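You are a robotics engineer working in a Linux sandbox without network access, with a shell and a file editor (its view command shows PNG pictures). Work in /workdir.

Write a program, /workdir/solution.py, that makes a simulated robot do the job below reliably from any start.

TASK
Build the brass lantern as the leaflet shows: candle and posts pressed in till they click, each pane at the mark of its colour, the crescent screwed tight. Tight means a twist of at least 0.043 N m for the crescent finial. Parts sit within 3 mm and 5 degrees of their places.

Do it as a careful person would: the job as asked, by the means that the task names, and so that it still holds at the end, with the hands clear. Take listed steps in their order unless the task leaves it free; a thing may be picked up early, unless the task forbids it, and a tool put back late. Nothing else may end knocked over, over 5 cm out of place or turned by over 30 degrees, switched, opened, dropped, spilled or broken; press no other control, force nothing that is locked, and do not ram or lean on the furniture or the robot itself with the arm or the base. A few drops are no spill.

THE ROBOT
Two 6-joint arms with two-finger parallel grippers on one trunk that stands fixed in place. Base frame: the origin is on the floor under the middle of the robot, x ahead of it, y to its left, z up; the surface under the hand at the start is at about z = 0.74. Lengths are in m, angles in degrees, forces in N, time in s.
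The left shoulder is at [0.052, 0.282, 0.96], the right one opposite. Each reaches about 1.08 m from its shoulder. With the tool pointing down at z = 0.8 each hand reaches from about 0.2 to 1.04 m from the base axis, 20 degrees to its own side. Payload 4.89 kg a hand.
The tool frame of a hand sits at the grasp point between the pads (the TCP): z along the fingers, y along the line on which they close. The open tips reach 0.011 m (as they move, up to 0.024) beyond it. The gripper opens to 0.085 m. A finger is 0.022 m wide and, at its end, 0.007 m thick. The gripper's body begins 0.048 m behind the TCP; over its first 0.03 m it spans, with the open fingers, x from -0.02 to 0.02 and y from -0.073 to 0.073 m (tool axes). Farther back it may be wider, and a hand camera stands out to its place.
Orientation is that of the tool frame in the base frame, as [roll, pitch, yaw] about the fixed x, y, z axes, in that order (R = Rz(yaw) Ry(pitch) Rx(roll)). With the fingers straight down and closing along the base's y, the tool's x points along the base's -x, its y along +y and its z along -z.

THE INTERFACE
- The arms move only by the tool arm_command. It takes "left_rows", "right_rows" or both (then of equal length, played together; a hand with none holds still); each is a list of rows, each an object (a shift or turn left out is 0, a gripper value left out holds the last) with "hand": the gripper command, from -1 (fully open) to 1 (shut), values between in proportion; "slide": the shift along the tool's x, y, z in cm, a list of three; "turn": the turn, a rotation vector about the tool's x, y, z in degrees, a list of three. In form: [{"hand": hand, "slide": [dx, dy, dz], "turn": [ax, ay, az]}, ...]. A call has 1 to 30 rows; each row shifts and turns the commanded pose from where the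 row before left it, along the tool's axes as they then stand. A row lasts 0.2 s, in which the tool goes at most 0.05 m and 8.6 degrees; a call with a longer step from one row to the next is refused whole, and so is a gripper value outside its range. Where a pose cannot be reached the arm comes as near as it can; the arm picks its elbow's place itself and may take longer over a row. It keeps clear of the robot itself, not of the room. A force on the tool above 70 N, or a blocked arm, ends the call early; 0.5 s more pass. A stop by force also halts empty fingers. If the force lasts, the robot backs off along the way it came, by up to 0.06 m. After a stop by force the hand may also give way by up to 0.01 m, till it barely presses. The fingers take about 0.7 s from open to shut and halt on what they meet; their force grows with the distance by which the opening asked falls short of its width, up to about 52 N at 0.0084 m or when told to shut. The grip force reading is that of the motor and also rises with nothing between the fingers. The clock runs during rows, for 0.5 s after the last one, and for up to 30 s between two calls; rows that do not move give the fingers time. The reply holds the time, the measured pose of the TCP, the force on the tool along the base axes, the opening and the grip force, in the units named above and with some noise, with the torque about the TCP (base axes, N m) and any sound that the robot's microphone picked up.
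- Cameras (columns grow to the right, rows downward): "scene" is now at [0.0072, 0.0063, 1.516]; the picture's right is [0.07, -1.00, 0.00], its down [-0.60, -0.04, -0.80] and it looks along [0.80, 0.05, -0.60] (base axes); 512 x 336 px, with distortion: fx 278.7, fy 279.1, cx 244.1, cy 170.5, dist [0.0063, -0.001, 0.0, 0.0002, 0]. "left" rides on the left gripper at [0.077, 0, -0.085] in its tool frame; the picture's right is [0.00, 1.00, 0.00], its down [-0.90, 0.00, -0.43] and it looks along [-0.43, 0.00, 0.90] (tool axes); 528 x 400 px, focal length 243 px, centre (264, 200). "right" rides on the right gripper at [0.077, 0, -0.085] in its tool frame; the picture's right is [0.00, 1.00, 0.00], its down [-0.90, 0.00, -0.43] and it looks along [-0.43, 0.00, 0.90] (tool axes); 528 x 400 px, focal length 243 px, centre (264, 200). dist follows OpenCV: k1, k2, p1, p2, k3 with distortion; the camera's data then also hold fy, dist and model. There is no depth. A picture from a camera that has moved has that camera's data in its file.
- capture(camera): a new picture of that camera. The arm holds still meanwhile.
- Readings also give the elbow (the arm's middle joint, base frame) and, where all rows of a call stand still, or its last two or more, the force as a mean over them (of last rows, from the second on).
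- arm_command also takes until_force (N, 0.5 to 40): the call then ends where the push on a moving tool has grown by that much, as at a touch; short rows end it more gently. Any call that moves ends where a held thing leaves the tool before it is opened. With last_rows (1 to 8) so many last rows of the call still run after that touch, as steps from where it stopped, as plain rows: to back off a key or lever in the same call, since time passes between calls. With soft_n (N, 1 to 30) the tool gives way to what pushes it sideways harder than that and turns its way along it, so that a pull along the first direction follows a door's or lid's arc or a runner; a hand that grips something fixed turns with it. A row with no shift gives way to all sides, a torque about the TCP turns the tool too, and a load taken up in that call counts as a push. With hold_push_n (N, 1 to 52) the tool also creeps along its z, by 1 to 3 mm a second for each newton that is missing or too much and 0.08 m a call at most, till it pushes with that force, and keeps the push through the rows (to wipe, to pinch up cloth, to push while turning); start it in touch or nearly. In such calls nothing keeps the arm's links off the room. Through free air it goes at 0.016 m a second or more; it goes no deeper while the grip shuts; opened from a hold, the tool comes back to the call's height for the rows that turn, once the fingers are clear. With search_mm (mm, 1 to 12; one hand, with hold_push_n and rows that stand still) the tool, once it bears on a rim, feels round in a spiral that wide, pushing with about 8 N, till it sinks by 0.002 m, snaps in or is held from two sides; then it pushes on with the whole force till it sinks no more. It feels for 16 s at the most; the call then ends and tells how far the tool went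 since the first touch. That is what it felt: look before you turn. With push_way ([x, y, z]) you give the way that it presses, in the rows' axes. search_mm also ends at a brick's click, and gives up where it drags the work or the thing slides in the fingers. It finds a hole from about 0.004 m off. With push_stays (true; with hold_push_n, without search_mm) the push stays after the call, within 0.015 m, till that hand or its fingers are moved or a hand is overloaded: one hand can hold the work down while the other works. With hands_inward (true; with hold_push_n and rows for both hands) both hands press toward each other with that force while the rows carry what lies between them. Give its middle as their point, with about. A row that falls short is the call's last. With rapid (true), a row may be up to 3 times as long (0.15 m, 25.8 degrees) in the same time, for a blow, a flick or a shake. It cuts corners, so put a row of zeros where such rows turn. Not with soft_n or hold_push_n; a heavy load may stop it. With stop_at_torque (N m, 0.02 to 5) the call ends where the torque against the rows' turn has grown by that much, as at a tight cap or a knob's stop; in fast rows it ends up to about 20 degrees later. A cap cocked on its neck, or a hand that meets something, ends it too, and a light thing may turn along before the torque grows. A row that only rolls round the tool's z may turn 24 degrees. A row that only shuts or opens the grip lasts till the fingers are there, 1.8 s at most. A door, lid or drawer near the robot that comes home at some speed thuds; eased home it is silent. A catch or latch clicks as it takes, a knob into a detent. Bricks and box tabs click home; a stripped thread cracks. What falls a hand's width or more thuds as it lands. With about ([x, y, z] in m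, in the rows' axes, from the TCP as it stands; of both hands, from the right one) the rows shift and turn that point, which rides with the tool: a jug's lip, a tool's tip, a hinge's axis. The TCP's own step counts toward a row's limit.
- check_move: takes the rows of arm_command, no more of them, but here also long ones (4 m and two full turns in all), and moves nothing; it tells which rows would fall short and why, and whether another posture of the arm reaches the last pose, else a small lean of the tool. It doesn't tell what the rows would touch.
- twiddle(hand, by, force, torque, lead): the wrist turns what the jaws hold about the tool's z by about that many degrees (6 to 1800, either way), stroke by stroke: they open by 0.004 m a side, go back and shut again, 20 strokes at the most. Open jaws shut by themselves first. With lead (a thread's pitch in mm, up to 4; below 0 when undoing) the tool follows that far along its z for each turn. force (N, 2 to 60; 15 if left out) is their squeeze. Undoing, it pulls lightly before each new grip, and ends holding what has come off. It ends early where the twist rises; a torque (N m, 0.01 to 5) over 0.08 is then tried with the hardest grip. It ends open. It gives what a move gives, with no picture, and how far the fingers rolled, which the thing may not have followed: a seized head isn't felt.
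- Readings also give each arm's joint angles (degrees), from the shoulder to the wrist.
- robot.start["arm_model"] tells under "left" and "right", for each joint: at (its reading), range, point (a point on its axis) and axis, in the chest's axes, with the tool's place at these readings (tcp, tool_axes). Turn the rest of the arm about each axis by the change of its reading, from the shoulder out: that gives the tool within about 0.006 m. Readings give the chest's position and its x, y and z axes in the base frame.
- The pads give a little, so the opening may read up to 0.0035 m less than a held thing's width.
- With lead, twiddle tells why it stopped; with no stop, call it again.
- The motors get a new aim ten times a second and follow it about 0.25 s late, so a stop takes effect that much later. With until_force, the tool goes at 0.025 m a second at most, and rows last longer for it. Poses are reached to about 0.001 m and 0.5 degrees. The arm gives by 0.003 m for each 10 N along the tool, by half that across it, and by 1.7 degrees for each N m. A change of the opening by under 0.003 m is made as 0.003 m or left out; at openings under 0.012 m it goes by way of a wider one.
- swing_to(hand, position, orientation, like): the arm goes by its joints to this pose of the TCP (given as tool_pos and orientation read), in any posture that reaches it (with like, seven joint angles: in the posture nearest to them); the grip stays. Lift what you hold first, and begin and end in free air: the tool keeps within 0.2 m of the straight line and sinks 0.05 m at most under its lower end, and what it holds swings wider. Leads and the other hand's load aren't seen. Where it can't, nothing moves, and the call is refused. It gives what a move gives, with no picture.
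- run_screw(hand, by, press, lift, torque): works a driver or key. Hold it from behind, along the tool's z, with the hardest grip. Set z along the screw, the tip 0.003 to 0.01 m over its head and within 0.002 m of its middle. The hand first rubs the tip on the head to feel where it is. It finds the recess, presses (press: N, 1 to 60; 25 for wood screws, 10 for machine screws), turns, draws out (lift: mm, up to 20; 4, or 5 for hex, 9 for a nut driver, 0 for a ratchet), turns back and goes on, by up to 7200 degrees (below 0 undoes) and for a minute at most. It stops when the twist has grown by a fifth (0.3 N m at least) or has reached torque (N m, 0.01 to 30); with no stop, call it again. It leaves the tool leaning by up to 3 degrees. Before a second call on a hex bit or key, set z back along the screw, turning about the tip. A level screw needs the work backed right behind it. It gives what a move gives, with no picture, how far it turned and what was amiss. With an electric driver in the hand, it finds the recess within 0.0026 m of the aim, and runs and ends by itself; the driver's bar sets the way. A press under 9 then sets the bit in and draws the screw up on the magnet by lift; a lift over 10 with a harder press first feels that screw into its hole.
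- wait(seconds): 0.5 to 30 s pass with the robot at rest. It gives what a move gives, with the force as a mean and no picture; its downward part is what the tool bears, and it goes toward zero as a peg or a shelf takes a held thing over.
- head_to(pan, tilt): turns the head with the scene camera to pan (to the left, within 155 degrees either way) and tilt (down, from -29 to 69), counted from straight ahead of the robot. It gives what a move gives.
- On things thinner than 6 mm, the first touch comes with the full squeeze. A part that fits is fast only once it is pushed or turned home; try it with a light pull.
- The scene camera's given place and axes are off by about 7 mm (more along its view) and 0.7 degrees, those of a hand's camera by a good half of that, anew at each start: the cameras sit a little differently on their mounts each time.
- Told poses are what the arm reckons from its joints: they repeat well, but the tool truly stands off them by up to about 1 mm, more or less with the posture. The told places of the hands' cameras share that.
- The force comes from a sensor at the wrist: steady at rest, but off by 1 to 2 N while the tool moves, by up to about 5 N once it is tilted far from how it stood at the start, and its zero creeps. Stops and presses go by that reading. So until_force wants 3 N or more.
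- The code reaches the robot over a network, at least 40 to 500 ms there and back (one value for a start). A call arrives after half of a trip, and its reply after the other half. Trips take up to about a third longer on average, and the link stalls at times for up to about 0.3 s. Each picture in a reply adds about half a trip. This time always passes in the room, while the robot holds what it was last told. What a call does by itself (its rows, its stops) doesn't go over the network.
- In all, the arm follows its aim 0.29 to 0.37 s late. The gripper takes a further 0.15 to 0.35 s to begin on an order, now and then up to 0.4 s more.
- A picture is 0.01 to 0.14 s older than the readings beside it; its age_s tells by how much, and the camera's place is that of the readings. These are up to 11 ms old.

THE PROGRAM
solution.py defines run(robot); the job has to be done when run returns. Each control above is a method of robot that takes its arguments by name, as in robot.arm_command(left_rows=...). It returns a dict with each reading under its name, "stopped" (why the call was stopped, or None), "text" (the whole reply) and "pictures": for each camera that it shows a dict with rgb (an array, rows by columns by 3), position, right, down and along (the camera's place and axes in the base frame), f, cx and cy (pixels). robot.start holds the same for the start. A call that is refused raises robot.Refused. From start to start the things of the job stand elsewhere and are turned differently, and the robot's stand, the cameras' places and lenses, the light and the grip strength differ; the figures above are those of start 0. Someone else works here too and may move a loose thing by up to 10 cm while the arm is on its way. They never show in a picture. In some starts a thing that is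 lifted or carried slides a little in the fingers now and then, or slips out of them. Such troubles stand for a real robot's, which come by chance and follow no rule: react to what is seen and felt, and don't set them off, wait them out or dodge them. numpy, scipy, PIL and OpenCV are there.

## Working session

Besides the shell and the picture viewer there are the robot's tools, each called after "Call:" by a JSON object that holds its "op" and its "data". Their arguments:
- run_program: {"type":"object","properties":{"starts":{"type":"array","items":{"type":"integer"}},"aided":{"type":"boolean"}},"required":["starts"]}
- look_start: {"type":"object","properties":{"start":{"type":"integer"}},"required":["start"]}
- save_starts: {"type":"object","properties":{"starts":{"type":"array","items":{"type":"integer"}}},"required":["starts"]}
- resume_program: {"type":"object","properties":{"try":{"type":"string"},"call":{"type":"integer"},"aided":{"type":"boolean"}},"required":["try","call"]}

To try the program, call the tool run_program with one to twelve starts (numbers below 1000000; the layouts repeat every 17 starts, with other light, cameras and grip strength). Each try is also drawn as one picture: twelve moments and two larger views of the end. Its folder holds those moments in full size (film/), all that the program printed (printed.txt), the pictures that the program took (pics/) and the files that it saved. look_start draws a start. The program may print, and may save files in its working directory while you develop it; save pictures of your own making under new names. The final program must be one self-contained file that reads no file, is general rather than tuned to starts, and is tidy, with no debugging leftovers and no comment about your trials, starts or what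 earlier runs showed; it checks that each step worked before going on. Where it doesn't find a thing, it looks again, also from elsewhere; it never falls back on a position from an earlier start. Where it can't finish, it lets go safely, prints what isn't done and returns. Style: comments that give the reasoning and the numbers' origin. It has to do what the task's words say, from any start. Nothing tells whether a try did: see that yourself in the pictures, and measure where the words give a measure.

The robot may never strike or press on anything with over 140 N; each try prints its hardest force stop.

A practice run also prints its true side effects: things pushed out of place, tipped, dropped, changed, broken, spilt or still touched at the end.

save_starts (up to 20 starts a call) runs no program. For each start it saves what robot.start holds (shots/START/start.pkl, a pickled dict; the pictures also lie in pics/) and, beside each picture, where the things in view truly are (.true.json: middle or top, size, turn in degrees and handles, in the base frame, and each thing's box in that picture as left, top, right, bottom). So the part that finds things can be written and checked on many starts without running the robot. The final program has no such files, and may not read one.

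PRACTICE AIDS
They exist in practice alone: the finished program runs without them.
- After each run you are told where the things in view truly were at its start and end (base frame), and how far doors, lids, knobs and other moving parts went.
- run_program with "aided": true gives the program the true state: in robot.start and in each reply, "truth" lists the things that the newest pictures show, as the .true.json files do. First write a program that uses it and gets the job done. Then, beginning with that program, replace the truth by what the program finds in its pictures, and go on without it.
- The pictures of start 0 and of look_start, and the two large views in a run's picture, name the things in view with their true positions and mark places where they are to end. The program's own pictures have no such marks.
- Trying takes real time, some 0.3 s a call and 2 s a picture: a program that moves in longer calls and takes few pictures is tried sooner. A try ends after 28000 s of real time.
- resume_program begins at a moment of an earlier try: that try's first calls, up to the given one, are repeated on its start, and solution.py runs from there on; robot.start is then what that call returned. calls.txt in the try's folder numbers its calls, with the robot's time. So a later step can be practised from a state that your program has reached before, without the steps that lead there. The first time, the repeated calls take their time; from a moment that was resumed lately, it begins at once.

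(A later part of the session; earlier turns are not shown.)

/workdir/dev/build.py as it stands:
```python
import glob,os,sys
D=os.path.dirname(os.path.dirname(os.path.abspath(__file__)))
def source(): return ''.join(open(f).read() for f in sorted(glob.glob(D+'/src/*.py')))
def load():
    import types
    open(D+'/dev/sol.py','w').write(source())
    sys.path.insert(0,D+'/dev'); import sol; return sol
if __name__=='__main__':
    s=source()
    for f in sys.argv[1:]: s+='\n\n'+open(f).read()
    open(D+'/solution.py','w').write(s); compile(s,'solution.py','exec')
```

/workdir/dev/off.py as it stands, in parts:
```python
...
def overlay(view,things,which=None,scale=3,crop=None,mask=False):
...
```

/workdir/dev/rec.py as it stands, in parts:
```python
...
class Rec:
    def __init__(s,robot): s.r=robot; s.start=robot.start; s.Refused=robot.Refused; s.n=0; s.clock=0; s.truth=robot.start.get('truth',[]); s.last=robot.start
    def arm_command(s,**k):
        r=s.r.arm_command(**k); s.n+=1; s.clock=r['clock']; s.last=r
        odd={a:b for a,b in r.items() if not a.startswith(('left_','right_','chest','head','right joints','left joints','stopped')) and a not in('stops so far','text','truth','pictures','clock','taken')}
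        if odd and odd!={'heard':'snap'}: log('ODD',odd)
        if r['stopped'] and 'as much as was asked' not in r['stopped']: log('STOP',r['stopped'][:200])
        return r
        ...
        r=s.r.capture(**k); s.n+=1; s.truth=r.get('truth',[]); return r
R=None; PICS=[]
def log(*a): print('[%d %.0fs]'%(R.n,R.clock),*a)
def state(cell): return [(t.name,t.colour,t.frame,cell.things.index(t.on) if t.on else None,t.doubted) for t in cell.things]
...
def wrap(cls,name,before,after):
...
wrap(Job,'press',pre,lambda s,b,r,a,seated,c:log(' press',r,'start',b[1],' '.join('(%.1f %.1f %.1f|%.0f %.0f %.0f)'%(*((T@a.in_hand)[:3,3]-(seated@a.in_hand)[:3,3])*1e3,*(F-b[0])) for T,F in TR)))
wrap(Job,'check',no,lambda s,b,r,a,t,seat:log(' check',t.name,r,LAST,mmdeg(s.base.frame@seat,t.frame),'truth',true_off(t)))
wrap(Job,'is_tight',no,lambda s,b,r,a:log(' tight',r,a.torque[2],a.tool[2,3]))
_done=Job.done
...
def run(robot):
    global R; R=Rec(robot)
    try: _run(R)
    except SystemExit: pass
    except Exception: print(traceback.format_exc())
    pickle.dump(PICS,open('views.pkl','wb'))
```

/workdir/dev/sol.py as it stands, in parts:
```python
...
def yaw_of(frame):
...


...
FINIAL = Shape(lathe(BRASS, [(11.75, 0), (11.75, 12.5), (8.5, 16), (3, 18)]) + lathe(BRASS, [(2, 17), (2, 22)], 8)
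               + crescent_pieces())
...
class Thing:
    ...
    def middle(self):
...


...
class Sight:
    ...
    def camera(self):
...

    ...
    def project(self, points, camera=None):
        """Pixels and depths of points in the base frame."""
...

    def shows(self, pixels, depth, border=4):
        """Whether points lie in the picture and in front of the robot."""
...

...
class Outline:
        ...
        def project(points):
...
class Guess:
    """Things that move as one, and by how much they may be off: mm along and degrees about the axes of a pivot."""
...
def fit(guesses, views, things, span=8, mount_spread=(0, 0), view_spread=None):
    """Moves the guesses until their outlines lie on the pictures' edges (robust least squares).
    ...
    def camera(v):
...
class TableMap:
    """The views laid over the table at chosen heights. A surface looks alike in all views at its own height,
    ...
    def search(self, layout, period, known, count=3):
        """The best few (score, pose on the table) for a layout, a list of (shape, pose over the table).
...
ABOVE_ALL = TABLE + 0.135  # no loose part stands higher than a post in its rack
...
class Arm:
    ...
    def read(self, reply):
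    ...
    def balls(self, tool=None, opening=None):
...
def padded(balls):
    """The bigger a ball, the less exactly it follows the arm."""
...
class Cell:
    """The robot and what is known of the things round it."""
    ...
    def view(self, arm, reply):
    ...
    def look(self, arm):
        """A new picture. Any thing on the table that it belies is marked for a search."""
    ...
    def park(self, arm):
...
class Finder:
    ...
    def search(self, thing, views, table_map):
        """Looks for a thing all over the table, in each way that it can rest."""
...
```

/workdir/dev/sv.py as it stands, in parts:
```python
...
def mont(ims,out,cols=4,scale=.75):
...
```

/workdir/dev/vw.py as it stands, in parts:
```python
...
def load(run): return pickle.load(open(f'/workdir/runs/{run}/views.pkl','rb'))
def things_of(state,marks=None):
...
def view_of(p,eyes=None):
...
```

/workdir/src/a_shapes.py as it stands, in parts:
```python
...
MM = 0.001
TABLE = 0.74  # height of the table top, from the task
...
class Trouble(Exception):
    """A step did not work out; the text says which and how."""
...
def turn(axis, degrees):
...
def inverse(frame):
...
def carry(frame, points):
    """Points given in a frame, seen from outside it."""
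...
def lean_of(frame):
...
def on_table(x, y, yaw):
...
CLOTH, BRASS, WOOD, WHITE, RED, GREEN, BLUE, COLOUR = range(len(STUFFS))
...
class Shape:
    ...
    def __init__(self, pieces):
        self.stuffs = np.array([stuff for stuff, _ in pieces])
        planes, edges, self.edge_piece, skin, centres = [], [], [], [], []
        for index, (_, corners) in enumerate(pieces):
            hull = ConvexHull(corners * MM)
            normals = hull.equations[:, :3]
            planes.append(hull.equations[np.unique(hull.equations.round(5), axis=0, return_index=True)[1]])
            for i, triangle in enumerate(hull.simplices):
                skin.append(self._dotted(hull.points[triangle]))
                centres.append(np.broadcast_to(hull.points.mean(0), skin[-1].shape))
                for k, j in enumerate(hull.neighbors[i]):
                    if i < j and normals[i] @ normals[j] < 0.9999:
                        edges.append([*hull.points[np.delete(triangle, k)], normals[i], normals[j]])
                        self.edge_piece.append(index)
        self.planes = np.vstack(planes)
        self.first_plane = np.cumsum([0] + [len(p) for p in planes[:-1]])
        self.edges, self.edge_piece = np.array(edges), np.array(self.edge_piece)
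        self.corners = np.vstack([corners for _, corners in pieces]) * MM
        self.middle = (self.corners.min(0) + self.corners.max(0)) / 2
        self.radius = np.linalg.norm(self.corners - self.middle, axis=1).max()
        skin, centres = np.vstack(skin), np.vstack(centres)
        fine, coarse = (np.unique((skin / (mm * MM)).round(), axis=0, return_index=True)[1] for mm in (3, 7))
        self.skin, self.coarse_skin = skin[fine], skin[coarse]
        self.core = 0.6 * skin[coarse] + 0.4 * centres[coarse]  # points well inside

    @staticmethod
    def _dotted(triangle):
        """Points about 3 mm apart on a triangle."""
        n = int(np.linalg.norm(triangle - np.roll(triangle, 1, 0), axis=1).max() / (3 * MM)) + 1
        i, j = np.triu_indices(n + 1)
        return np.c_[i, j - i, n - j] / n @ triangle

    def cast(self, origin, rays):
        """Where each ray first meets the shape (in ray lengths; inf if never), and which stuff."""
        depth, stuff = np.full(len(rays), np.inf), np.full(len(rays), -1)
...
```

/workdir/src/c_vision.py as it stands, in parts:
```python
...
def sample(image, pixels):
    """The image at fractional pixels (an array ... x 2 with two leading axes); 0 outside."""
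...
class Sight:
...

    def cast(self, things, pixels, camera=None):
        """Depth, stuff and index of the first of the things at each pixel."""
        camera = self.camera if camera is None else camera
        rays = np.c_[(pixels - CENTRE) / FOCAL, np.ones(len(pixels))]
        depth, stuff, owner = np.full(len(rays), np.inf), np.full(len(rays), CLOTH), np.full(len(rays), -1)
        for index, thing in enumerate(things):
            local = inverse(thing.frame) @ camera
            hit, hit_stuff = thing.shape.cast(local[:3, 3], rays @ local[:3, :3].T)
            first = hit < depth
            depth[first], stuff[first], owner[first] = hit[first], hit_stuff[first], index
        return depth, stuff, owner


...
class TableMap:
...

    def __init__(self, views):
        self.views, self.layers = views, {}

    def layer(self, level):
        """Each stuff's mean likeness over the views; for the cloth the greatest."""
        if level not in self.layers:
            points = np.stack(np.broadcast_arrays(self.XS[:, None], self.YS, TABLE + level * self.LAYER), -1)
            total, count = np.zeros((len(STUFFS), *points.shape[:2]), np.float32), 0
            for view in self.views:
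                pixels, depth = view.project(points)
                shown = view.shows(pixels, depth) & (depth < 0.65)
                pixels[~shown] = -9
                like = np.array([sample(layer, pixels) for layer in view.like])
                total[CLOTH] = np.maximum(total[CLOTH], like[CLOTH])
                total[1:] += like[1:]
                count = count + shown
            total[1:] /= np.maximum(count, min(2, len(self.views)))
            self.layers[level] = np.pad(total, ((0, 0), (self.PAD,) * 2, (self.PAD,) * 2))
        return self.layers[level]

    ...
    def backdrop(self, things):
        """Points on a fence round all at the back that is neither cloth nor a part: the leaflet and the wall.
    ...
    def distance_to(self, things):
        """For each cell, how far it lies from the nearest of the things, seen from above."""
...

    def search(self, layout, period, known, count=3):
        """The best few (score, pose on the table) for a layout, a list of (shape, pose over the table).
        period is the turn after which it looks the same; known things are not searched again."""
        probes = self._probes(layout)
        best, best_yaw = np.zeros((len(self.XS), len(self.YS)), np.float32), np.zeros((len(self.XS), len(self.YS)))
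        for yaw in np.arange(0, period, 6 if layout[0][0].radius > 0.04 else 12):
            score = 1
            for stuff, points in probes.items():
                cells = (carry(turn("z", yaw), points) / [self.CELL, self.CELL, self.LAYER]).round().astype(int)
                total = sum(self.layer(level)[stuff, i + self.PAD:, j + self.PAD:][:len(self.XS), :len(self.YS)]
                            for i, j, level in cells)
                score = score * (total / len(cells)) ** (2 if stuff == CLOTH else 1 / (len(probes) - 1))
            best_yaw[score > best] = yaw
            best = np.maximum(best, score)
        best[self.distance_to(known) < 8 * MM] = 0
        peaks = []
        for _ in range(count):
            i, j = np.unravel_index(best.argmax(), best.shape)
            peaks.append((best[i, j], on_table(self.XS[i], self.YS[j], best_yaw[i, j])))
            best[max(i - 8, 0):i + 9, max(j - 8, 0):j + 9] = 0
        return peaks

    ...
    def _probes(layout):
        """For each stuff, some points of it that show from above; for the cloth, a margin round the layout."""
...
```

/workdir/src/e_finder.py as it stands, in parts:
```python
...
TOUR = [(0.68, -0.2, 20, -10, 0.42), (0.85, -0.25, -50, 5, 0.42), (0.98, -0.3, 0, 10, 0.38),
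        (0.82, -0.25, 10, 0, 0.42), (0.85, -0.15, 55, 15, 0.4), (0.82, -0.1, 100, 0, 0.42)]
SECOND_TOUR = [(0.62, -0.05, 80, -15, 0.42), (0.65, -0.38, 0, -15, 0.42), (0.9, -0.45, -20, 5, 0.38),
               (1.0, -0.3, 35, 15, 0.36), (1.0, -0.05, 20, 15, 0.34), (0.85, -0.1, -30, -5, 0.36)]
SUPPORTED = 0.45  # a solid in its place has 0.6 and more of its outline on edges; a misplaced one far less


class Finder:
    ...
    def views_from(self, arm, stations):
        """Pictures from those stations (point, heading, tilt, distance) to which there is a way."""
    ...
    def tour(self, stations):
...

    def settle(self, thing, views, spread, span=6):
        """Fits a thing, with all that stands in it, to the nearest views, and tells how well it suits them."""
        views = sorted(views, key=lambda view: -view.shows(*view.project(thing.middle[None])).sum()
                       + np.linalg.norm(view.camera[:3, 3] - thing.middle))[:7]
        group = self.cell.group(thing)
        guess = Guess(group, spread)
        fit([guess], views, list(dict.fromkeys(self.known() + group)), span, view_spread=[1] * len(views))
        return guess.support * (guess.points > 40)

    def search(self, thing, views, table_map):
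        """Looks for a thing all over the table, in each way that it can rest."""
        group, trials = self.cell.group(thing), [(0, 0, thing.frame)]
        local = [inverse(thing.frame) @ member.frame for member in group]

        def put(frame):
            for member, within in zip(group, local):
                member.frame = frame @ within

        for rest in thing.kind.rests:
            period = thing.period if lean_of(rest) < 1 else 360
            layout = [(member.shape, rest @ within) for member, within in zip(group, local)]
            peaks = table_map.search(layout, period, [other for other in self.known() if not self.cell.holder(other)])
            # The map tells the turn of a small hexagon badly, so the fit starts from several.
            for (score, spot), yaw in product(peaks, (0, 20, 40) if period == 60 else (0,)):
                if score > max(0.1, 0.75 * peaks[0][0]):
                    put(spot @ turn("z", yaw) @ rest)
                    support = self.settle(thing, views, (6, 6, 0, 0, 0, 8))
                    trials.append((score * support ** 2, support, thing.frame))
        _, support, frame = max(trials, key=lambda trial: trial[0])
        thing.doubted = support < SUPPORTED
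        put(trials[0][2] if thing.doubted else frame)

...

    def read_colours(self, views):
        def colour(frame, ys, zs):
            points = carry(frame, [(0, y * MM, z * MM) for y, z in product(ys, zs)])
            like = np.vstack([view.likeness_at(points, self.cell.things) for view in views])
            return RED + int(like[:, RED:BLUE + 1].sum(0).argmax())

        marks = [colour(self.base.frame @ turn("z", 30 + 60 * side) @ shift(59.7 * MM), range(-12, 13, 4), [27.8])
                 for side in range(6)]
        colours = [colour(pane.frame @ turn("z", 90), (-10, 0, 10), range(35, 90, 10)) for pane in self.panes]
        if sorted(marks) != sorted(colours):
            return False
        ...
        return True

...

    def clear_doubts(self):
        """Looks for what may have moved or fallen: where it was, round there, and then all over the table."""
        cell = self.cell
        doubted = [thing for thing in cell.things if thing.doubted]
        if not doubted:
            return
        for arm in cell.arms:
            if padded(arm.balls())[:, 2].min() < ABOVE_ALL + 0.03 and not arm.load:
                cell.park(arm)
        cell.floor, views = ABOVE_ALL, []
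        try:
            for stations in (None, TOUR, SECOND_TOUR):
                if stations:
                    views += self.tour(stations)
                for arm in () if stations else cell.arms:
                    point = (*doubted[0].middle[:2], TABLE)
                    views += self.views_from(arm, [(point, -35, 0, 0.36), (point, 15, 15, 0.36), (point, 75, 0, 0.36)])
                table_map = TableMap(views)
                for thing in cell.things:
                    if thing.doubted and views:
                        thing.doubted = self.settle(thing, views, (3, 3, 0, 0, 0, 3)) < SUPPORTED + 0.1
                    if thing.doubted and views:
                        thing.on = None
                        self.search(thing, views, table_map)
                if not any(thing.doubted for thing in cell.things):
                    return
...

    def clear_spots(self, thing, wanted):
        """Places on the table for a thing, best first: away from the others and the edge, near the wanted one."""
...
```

View /workdir/view/a.png

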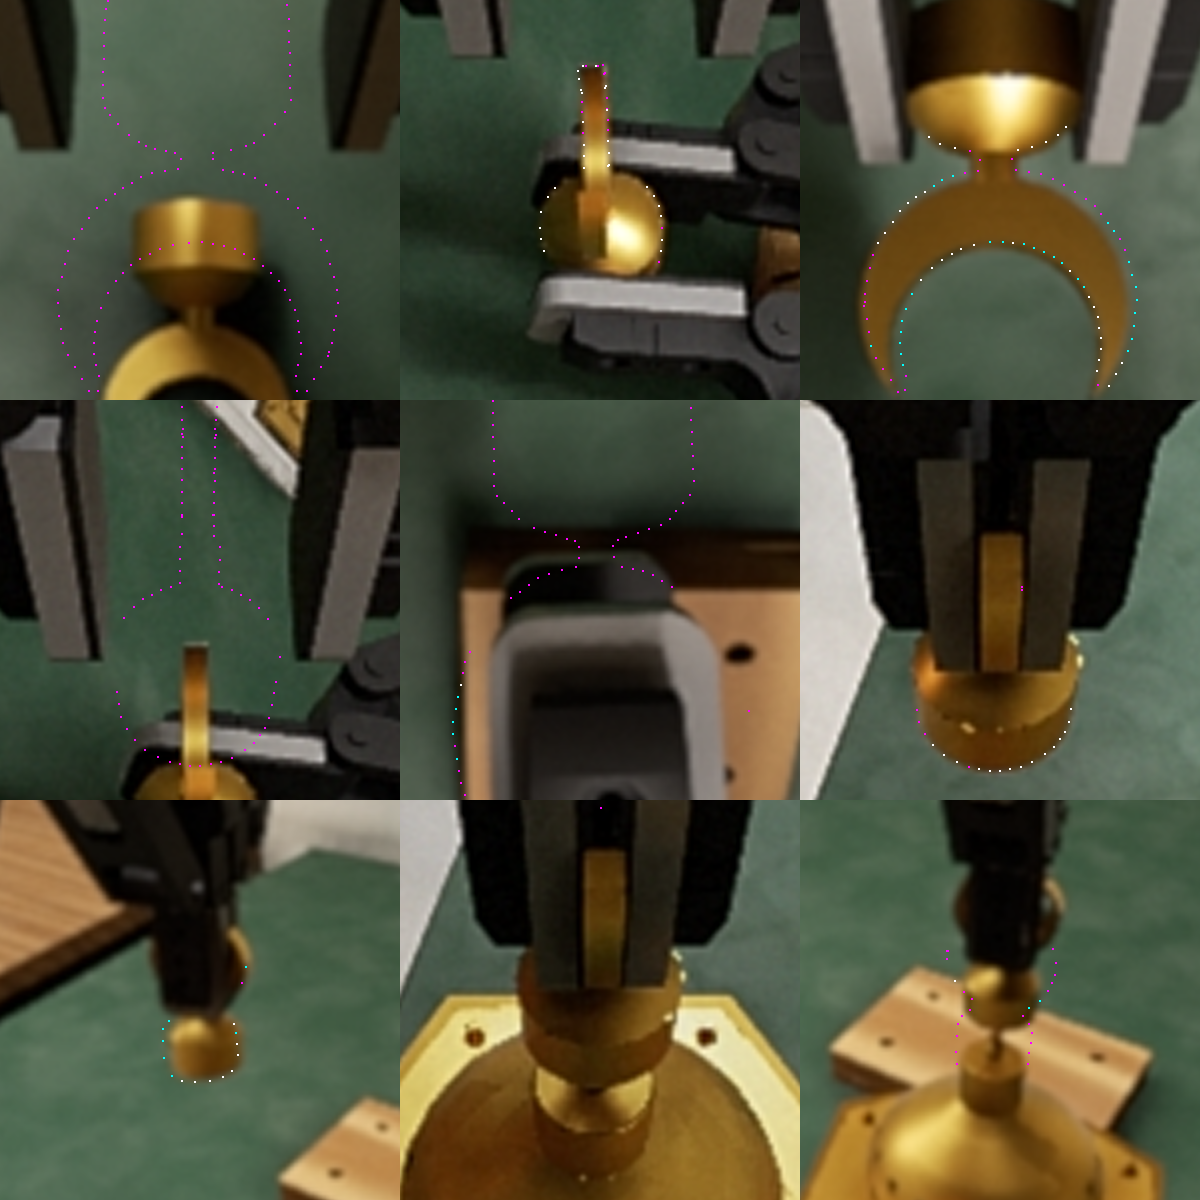

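```bash
cd /workdir/dev; cat > t5.py <<'EOF'
from vw import *
P=load('017_start7'); eyes={}; V=[view_of(p,eyes) for p in P]; T=things_of(P[-1]['state'])
f=[t for t in T if t.name=='finial'][0]
known=[t for t in T if t is not f]
M=TableMap(V)
pk=M.search([(FINIAL,f.kind.rests[0])],360,known)
for s,F in pk: print(s,F[:2,3],yaw_of(F))
f.frame=pk[0][1]@f.kind.rests[0]
vs=sorted(V,key=lambda view: -view.shows(*view.project(f.middle[None])).sum()+np.linalg.norm(view.camera[:3,3]-f.middle))[:7]
g=Guess([f],(6,6,0,0,0,8)); fit([g],vs,T,6,view_spread=[1]*7); print(g.support,g.points,f.middle)
ims=[]
for v in vs:
    c=v.project(f.middle[None])[0][0]; r=30; s=5; lo=(np.clip(c-r,0,np.array([528,400])-2*r)*s).astype(int)
    ims.append(overlay(v,T,[f],s)[::-1,::-1][lo[1]:lo[1]+2*r*s,lo[0]:lo[0]+2*r*s][::-1,::-1]); print(v.n,np.linalg.norm(v.camera[:3,3]-f.middle))
mont(ims,'../view/a.png',4,1)
EOF
python t5.py
```

```text
0.7522299 [ 1.07 -0.44] -144.0
0.43589815 [ 1.04 -0.43] 144.0
0.3629518 [ 1.07 -0.41] -12.000000000000032
0.41242430186220025 81 [ 1.07 -0.44  0.75]
20 0.44535628574414354
18 0.6042975727588703
0 0.6485010397338556
11 0.9369296792449298
26 0.4573322938128854
24 0.4726294513297799
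42 0.48398278595186445
```

View /workdir/view/a.png

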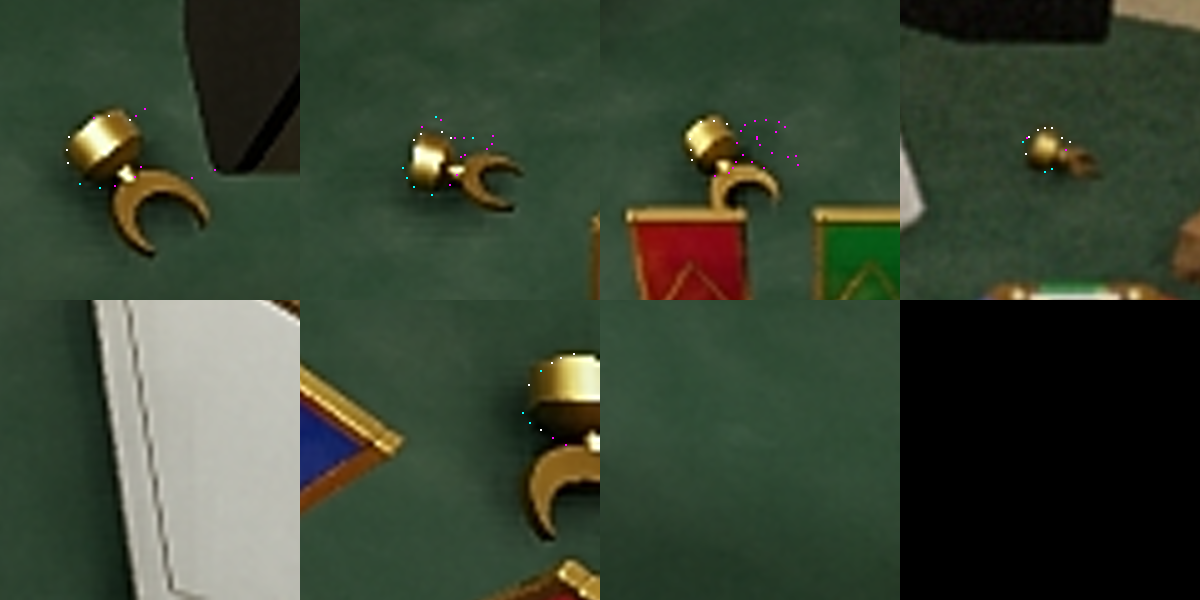

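```bash
cd /workdir; python - <<'EOF'
import re
p='src/c_vision.py'; s=open(p).read()
s=s.replace('''    def __init__(self, views):
        self.views, self.layers = views, {}
''','''    def __init__(self, views, known):
        self.views, self.known, self.layers = views, known, {}
        self.free = [view.uncovered(known) for view in views]
''')
s=s.replace('''            for view in self.views:
                pixels, depth = view.project(points)
                shown = view.shows(pixels, depth) & (depth < 0.65)
''','''            for view, free in zip(self.views, self.free):
                pixels, depth = view.project(points)
                shown = view.shows(pixels, depth) & (depth < 0.65) & (sample(free, pixels) > 0)
''')
s=s.replace('''    def cast(self, things, pixels, camera=None):
''','''    def uncovered(self, things):
        """A mask of the pixels that none of the things takes up."""
        mask = np.ones(self.SIZE[::-1], np.uint8)
        for thing in things:
            for corners in thing.shape.pieces:
                pixels, depth = self.project(carry(thing.frame, corners))
                if depth.min() > 0.03:
                    cv2.fillConvexPoly(mask, cv2.convexHull(pixels.round().astype(np.int32)), 0)
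        return mask

    def cast(self, things, pixels, camera=None):
''')
a=s.index('    def search(self, layout, period, known, count=3):'); b=s.index('    @staticmethod\n    def _probes')
s=s[:a]+'''    def search(self, layout, period):
        """The best few (score, pose on the table) for a layout, a list of (shape, pose over the table).
        period is the turn after which it looks the same."""
        probes, yaws = self._probes(layout), np.arange(0, period, 6 if layout[0][0].radius > 0.04 else 12)
        scores = np.ones((len(yaws), len(self.XS), len(self.YS)), np.float32)
        scores[:, self.distance_to(self.known) < 6 * MM] = 0
        for yaw, score in zip(yaws, scores):
            for stuff, points in probes.items():
                cells = (carry(turn("z", yaw), points) / [self.CELL, self.CELL, self.LAYER]).round().astype(int)
                total = sum(self.layer(level)[stuff, i + self.PAD:, j + self.PAD:][:len(self.XS), :len(self.YS)]
                            for i, j, level in cells)
                score *= (total / len(cells)) ** (2 if stuff == CLOTH else 1 / (len(probes) - 1))
        peaks = []
        for _ in range(6):
            k, i, j = np.unravel_index(scores.argmax(), scores.shape)
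            peaks.append((scores[k, i, j], on_table(self.XS[i], self.YS[j], yaws[k])))
            # The map tells a turn badly, so other turns at the same place stay in the running.
            alike = abs((yaws - yaws[k] + period / 2) % period - period / 2) < 17
            scores[alike, max(i - 8, 0):i + 9, max(j - 8, 0):j + 9] = 0
        return [(score, spot) for score, spot in peaks if score > max(0.1, 0.6 * peaks[0][0])]

'''+s[b:]
open(p,'w').write(s)
p='src/a_shapes.py'; s=open(p).read()
s=s.replace('''        self.corners = np.vstack([corners for _, corners in pieces]) * MM
''','''        self.pieces = [corners * MM for _, corners in pieces]
        self.corners = np.vstack(self.pieces)
''')
open(p,'w').write(s)

p='src/e_finder.py'; s=open(p).read()
a=s.index('    def search(self, thing, views, table_map):'); b=s.index('    def read_colours')
s=s[:a]+'''    def search(self, thing, views, table_map, enough):
        """Looks for a thing all over the table, in each way that it can rest. Unless the best find has enough
        support the thing stays doubted, but is left there for a closer look."""
        group, trials = self.cell.group(thing), [(0, 0, thing.frame)]
        local = [inverse(thing.frame) @ member.frame for member in group]

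        def put(frame):
            for member, within in zip(group, local):
                member.frame = frame @ within

        for rest in thing.kind.rests:
            layout = [(member.shape, rest @ within) for member, within in zip(group, local)]
            for score, spot in table_map.search(layout, thing.period if lean_of(rest) < 1 else 360):
                put(spot @ rest)
                support = self.settle(thing, views, (6, 6, 0, 0, 0, 8))
                trials.append((score * support ** 2, support, thing.frame))
        _, support, frame = max(trials, key=lambda trial: trial[0])
        thing.doubted = support < enough
        put(frame)

    def close_looks(self):
        """Pictures from several sides of the places where the doubted things are thought to be."""
        views = []
        for thing in self.doubted():
            point = (*thing.middle[:2], TABLE)
            stations = [(point, heading, tilt, 0.33) for heading, tilt in ((-35, 0), (15, 15), (75, 0), (40, 25))]
            for arm in sorted(self.cell.arms, key=lambda arm: arm.side * point[1]):
                seen = self.views_from(arm, stations)
                views += seen
                if len(seen) > 2:
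                    break
        return views

    def survey(self):
        """Finds all things, and reads the colours of the marks and panes."""
        cell = self.cell
        views = [cell.view(arm, cell.robot.start) for arm in cell.arms]
        for stations in (TOUR, None, SECOND_TOUR, None):
            views += self.tour(stations) if stations else self.close_looks()
            # Big things first: they show how the cameras sit, which sharpens the map for the small ones.
            for names in (("base",), ("post rack", "pane rack", "crown", "dome"), ("candle", "finial")):
                table_map = TableMap(views, self.known())
                for thing in self.doubted():
                    if thing.name in names:
                        self.search(thing, views, table_map, SURE if stations else SUPPORTED)
                guesses = [Guess(cell.group(thing), (4, 4, 0, 0, 0, 3)) for thing in self.known() if not thing.on]
                if guesses:
                    fit(guesses, views, self.known(), 6, mount_spread=(3, 0.4))
            if not self.doubted() and self.read_colours(views):
                self.room = table_map
                cell.floor, cell.backdrop = TABLE, table_map.backdrop(cell.things)
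                # The table reaches well beyond the parts, and the side wall stands beyond the table.
                cell.half_width = max(cell.half_width, 0.22 - min(thing.middle[1] for thing in cell.things))
                return
        missing = ", ".join(thing.name for thing in self.doubted())
        raise Trouble(f"not found: {missing}" if missing else "the panes' colours don't match the marks")

'''+s[b:]
s=s.replace('''SUPPORTED = 0.45  # a solid in its place has 0.6 and more of its outline on edges; a misplaced one far less
''','''# Shares of an outline that lie on edges: a solid in its place has 0.6 to 0.9, a misplaced one mostly under 0.3.
SURE, SUPPORTED = 0.56, 0.45
''')
s=s.replace('''    def settle(self, thing''','''    def doubted(self):
        return [thing for thing in self.cell.things if thing.doubted]

    def settle(self, thing''')
a=s.index('    def clear_doubts(self):'); b=s.index('    def clear_spots')
s=s[:a]+'''    def clear_doubts(self):
        """Looks for what may have moved or fallen: round where it was, and then all over the table."""
        cell = self.cell
        if not self.doubted():
            return
        for arm in cell.arms:
            if padded(arm.balls())[:, 2].min() < ABOVE_ALL + 0.03 and not arm.load:
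                cell.park(arm)
        cell.floor, views = ABOVE_ALL, []
        try:
            for stations in (None, None, TOUR, None, SECOND_TOUR, None):
                enough = SUPPORTED if views and not stations else SURE
                views += self.tour(stations) if stations else self.close_looks()
                for thing in self.doubted() if views else ():
                    thing.doubted = self.settle(thing, views, (3, 3, 0, 0, 0, 3)) < SURE
                for thing in self.doubted() if views else ():
                    thing.on = None
                    self.search(thing, views, TableMap(views, self.known()), enough)
                if not self.doubted():
                    return
        finally:
            cell.floor = TABLE
        raise Trouble("not found: " + ", ".join(thing.name for thing in self.doubted()))

'''+s[b:]
open(p,'w').write(s)

p='dev/rec.py'; s=open(p).read()
s=s.replace('''def log(*a): print('[%d %.0fs]'%(R.n,R.clock),*a)''','''LOG=open('log.txt','w'); _print=print
def log(*a): _print('[%d %.0fs]'%(R.n,R.clock),*a,file=LOG,flush=True)
def print(*a):
    log(*a)
    if not str(a[0]).startswith('Done') or 'crescent' in str(a[0]): _print('[%d]'%R.n,*a)''')
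s=s.replace("if odd and odd!={'heard':'snap'}: log('ODD',odd)","if odd and odd!={'heard':'snap'}: print('ODD',odd)")
s=s.replace('''        odd={a:b''','''        CALLS.append(dict(n=s.n,k={a:b for a,b in k.items()},r={a:b for a,b in r.items() if a not in('pictures','text','truth')}))
        odd={a:b''').replace("R=None; PICS=[]","R=None; PICS=[]; CALLS=[]")
s=s.replace("pickle.dump(PICS,open('views.pkl','wb'))","pickle.dump(PICS,open('views.pkl','wb')); pickle.dump(CALLS,open('calls.pkl','wb'))")
s=s.replace("wrap(Job,'is_tight'","wrap(Hands,'close_on',no,lambda s,b,r,a,t,g:log(' close',t.name,r,[(round(c['r'][a.name+'_width']*1e3,1),c['r'][a.name+'_ft_force']) for c in CALLS[-3:]]) if not r or a.other.load else 0)\nwrap(Job,'is_tight'")
s=s.replace("log(' check',t.name,r,","log(' check',t.name,np.round(r[0]*1e3,1),")
open(p,'w').write(s)
EOF
cd dev; cat > t5.py <<'EOF'
from vw import *
import sys
for run in sys.argv[1:]:
    P=load(run); P=[p for p in P if p['n']<=26]; eyes={}; V=[view_of(p,eyes) for p in P]
    class C:
        arms=[]; things=[]
        def group(s,t): return Cell.group(s,t)
    c=C(); F=Finder(c); t0=time.time()
    for names in (("base",), ("post rack", "pane rack", "crown", "dome"), ("candle", "finial")):
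        M=TableMap(V,F.known())
        for t in F.doubted():
            if t.name in names: F.search(t,V,M,SURE); print(t.name,t.doubted,t.middle*1e3,round(F.settle(t,V,(1,1,0,0,0,1)),2))
        fit([Guess(c.group(t), (4, 4, 0, 0, 0, 3)) for t in F.known() if not t.on], V, F.known(), 6, mount_spread=(3, 0.4))
    print(time.time()-t0)
EOF
python t5.py 017_start7 017_start3
```

```text
base False [ 911.89 -179.76  753.9 ] 0.71
post rack False [753.24  50.47 751.75] 0.76
pane rack False [ 879.07 -433.71  753.  ] 0.71
crown False [1004.77   17.73  747.  ] 0.9
dome False [ 732.85 -165.3   781.5 ] 0.9
candle False [896.3   77.54 758.  ] 0.92
finial False [1052.94 -437.38  749.02] 0.76
13.066455125808716
base False [ 910.71 -186.35  753.9 ] 0.73
post rack False [810.82 132.66 751.75] 0.77
pane rack False [ 897.01 -447.56  753.  ] 0.64
crown False [990.08  31.19 747.  ] 0.93
dome False [1055.79 -123.57  781.5 ] 0.7
candle False [696.65 -98.17 758.  ] 0.78
finial False [ 706.04 -185.88  749.02] 0.64
14.56576418876648
```

```bash
cd /workdir; python dev/build.py dev/rec.py
```

```text
(no output)
```

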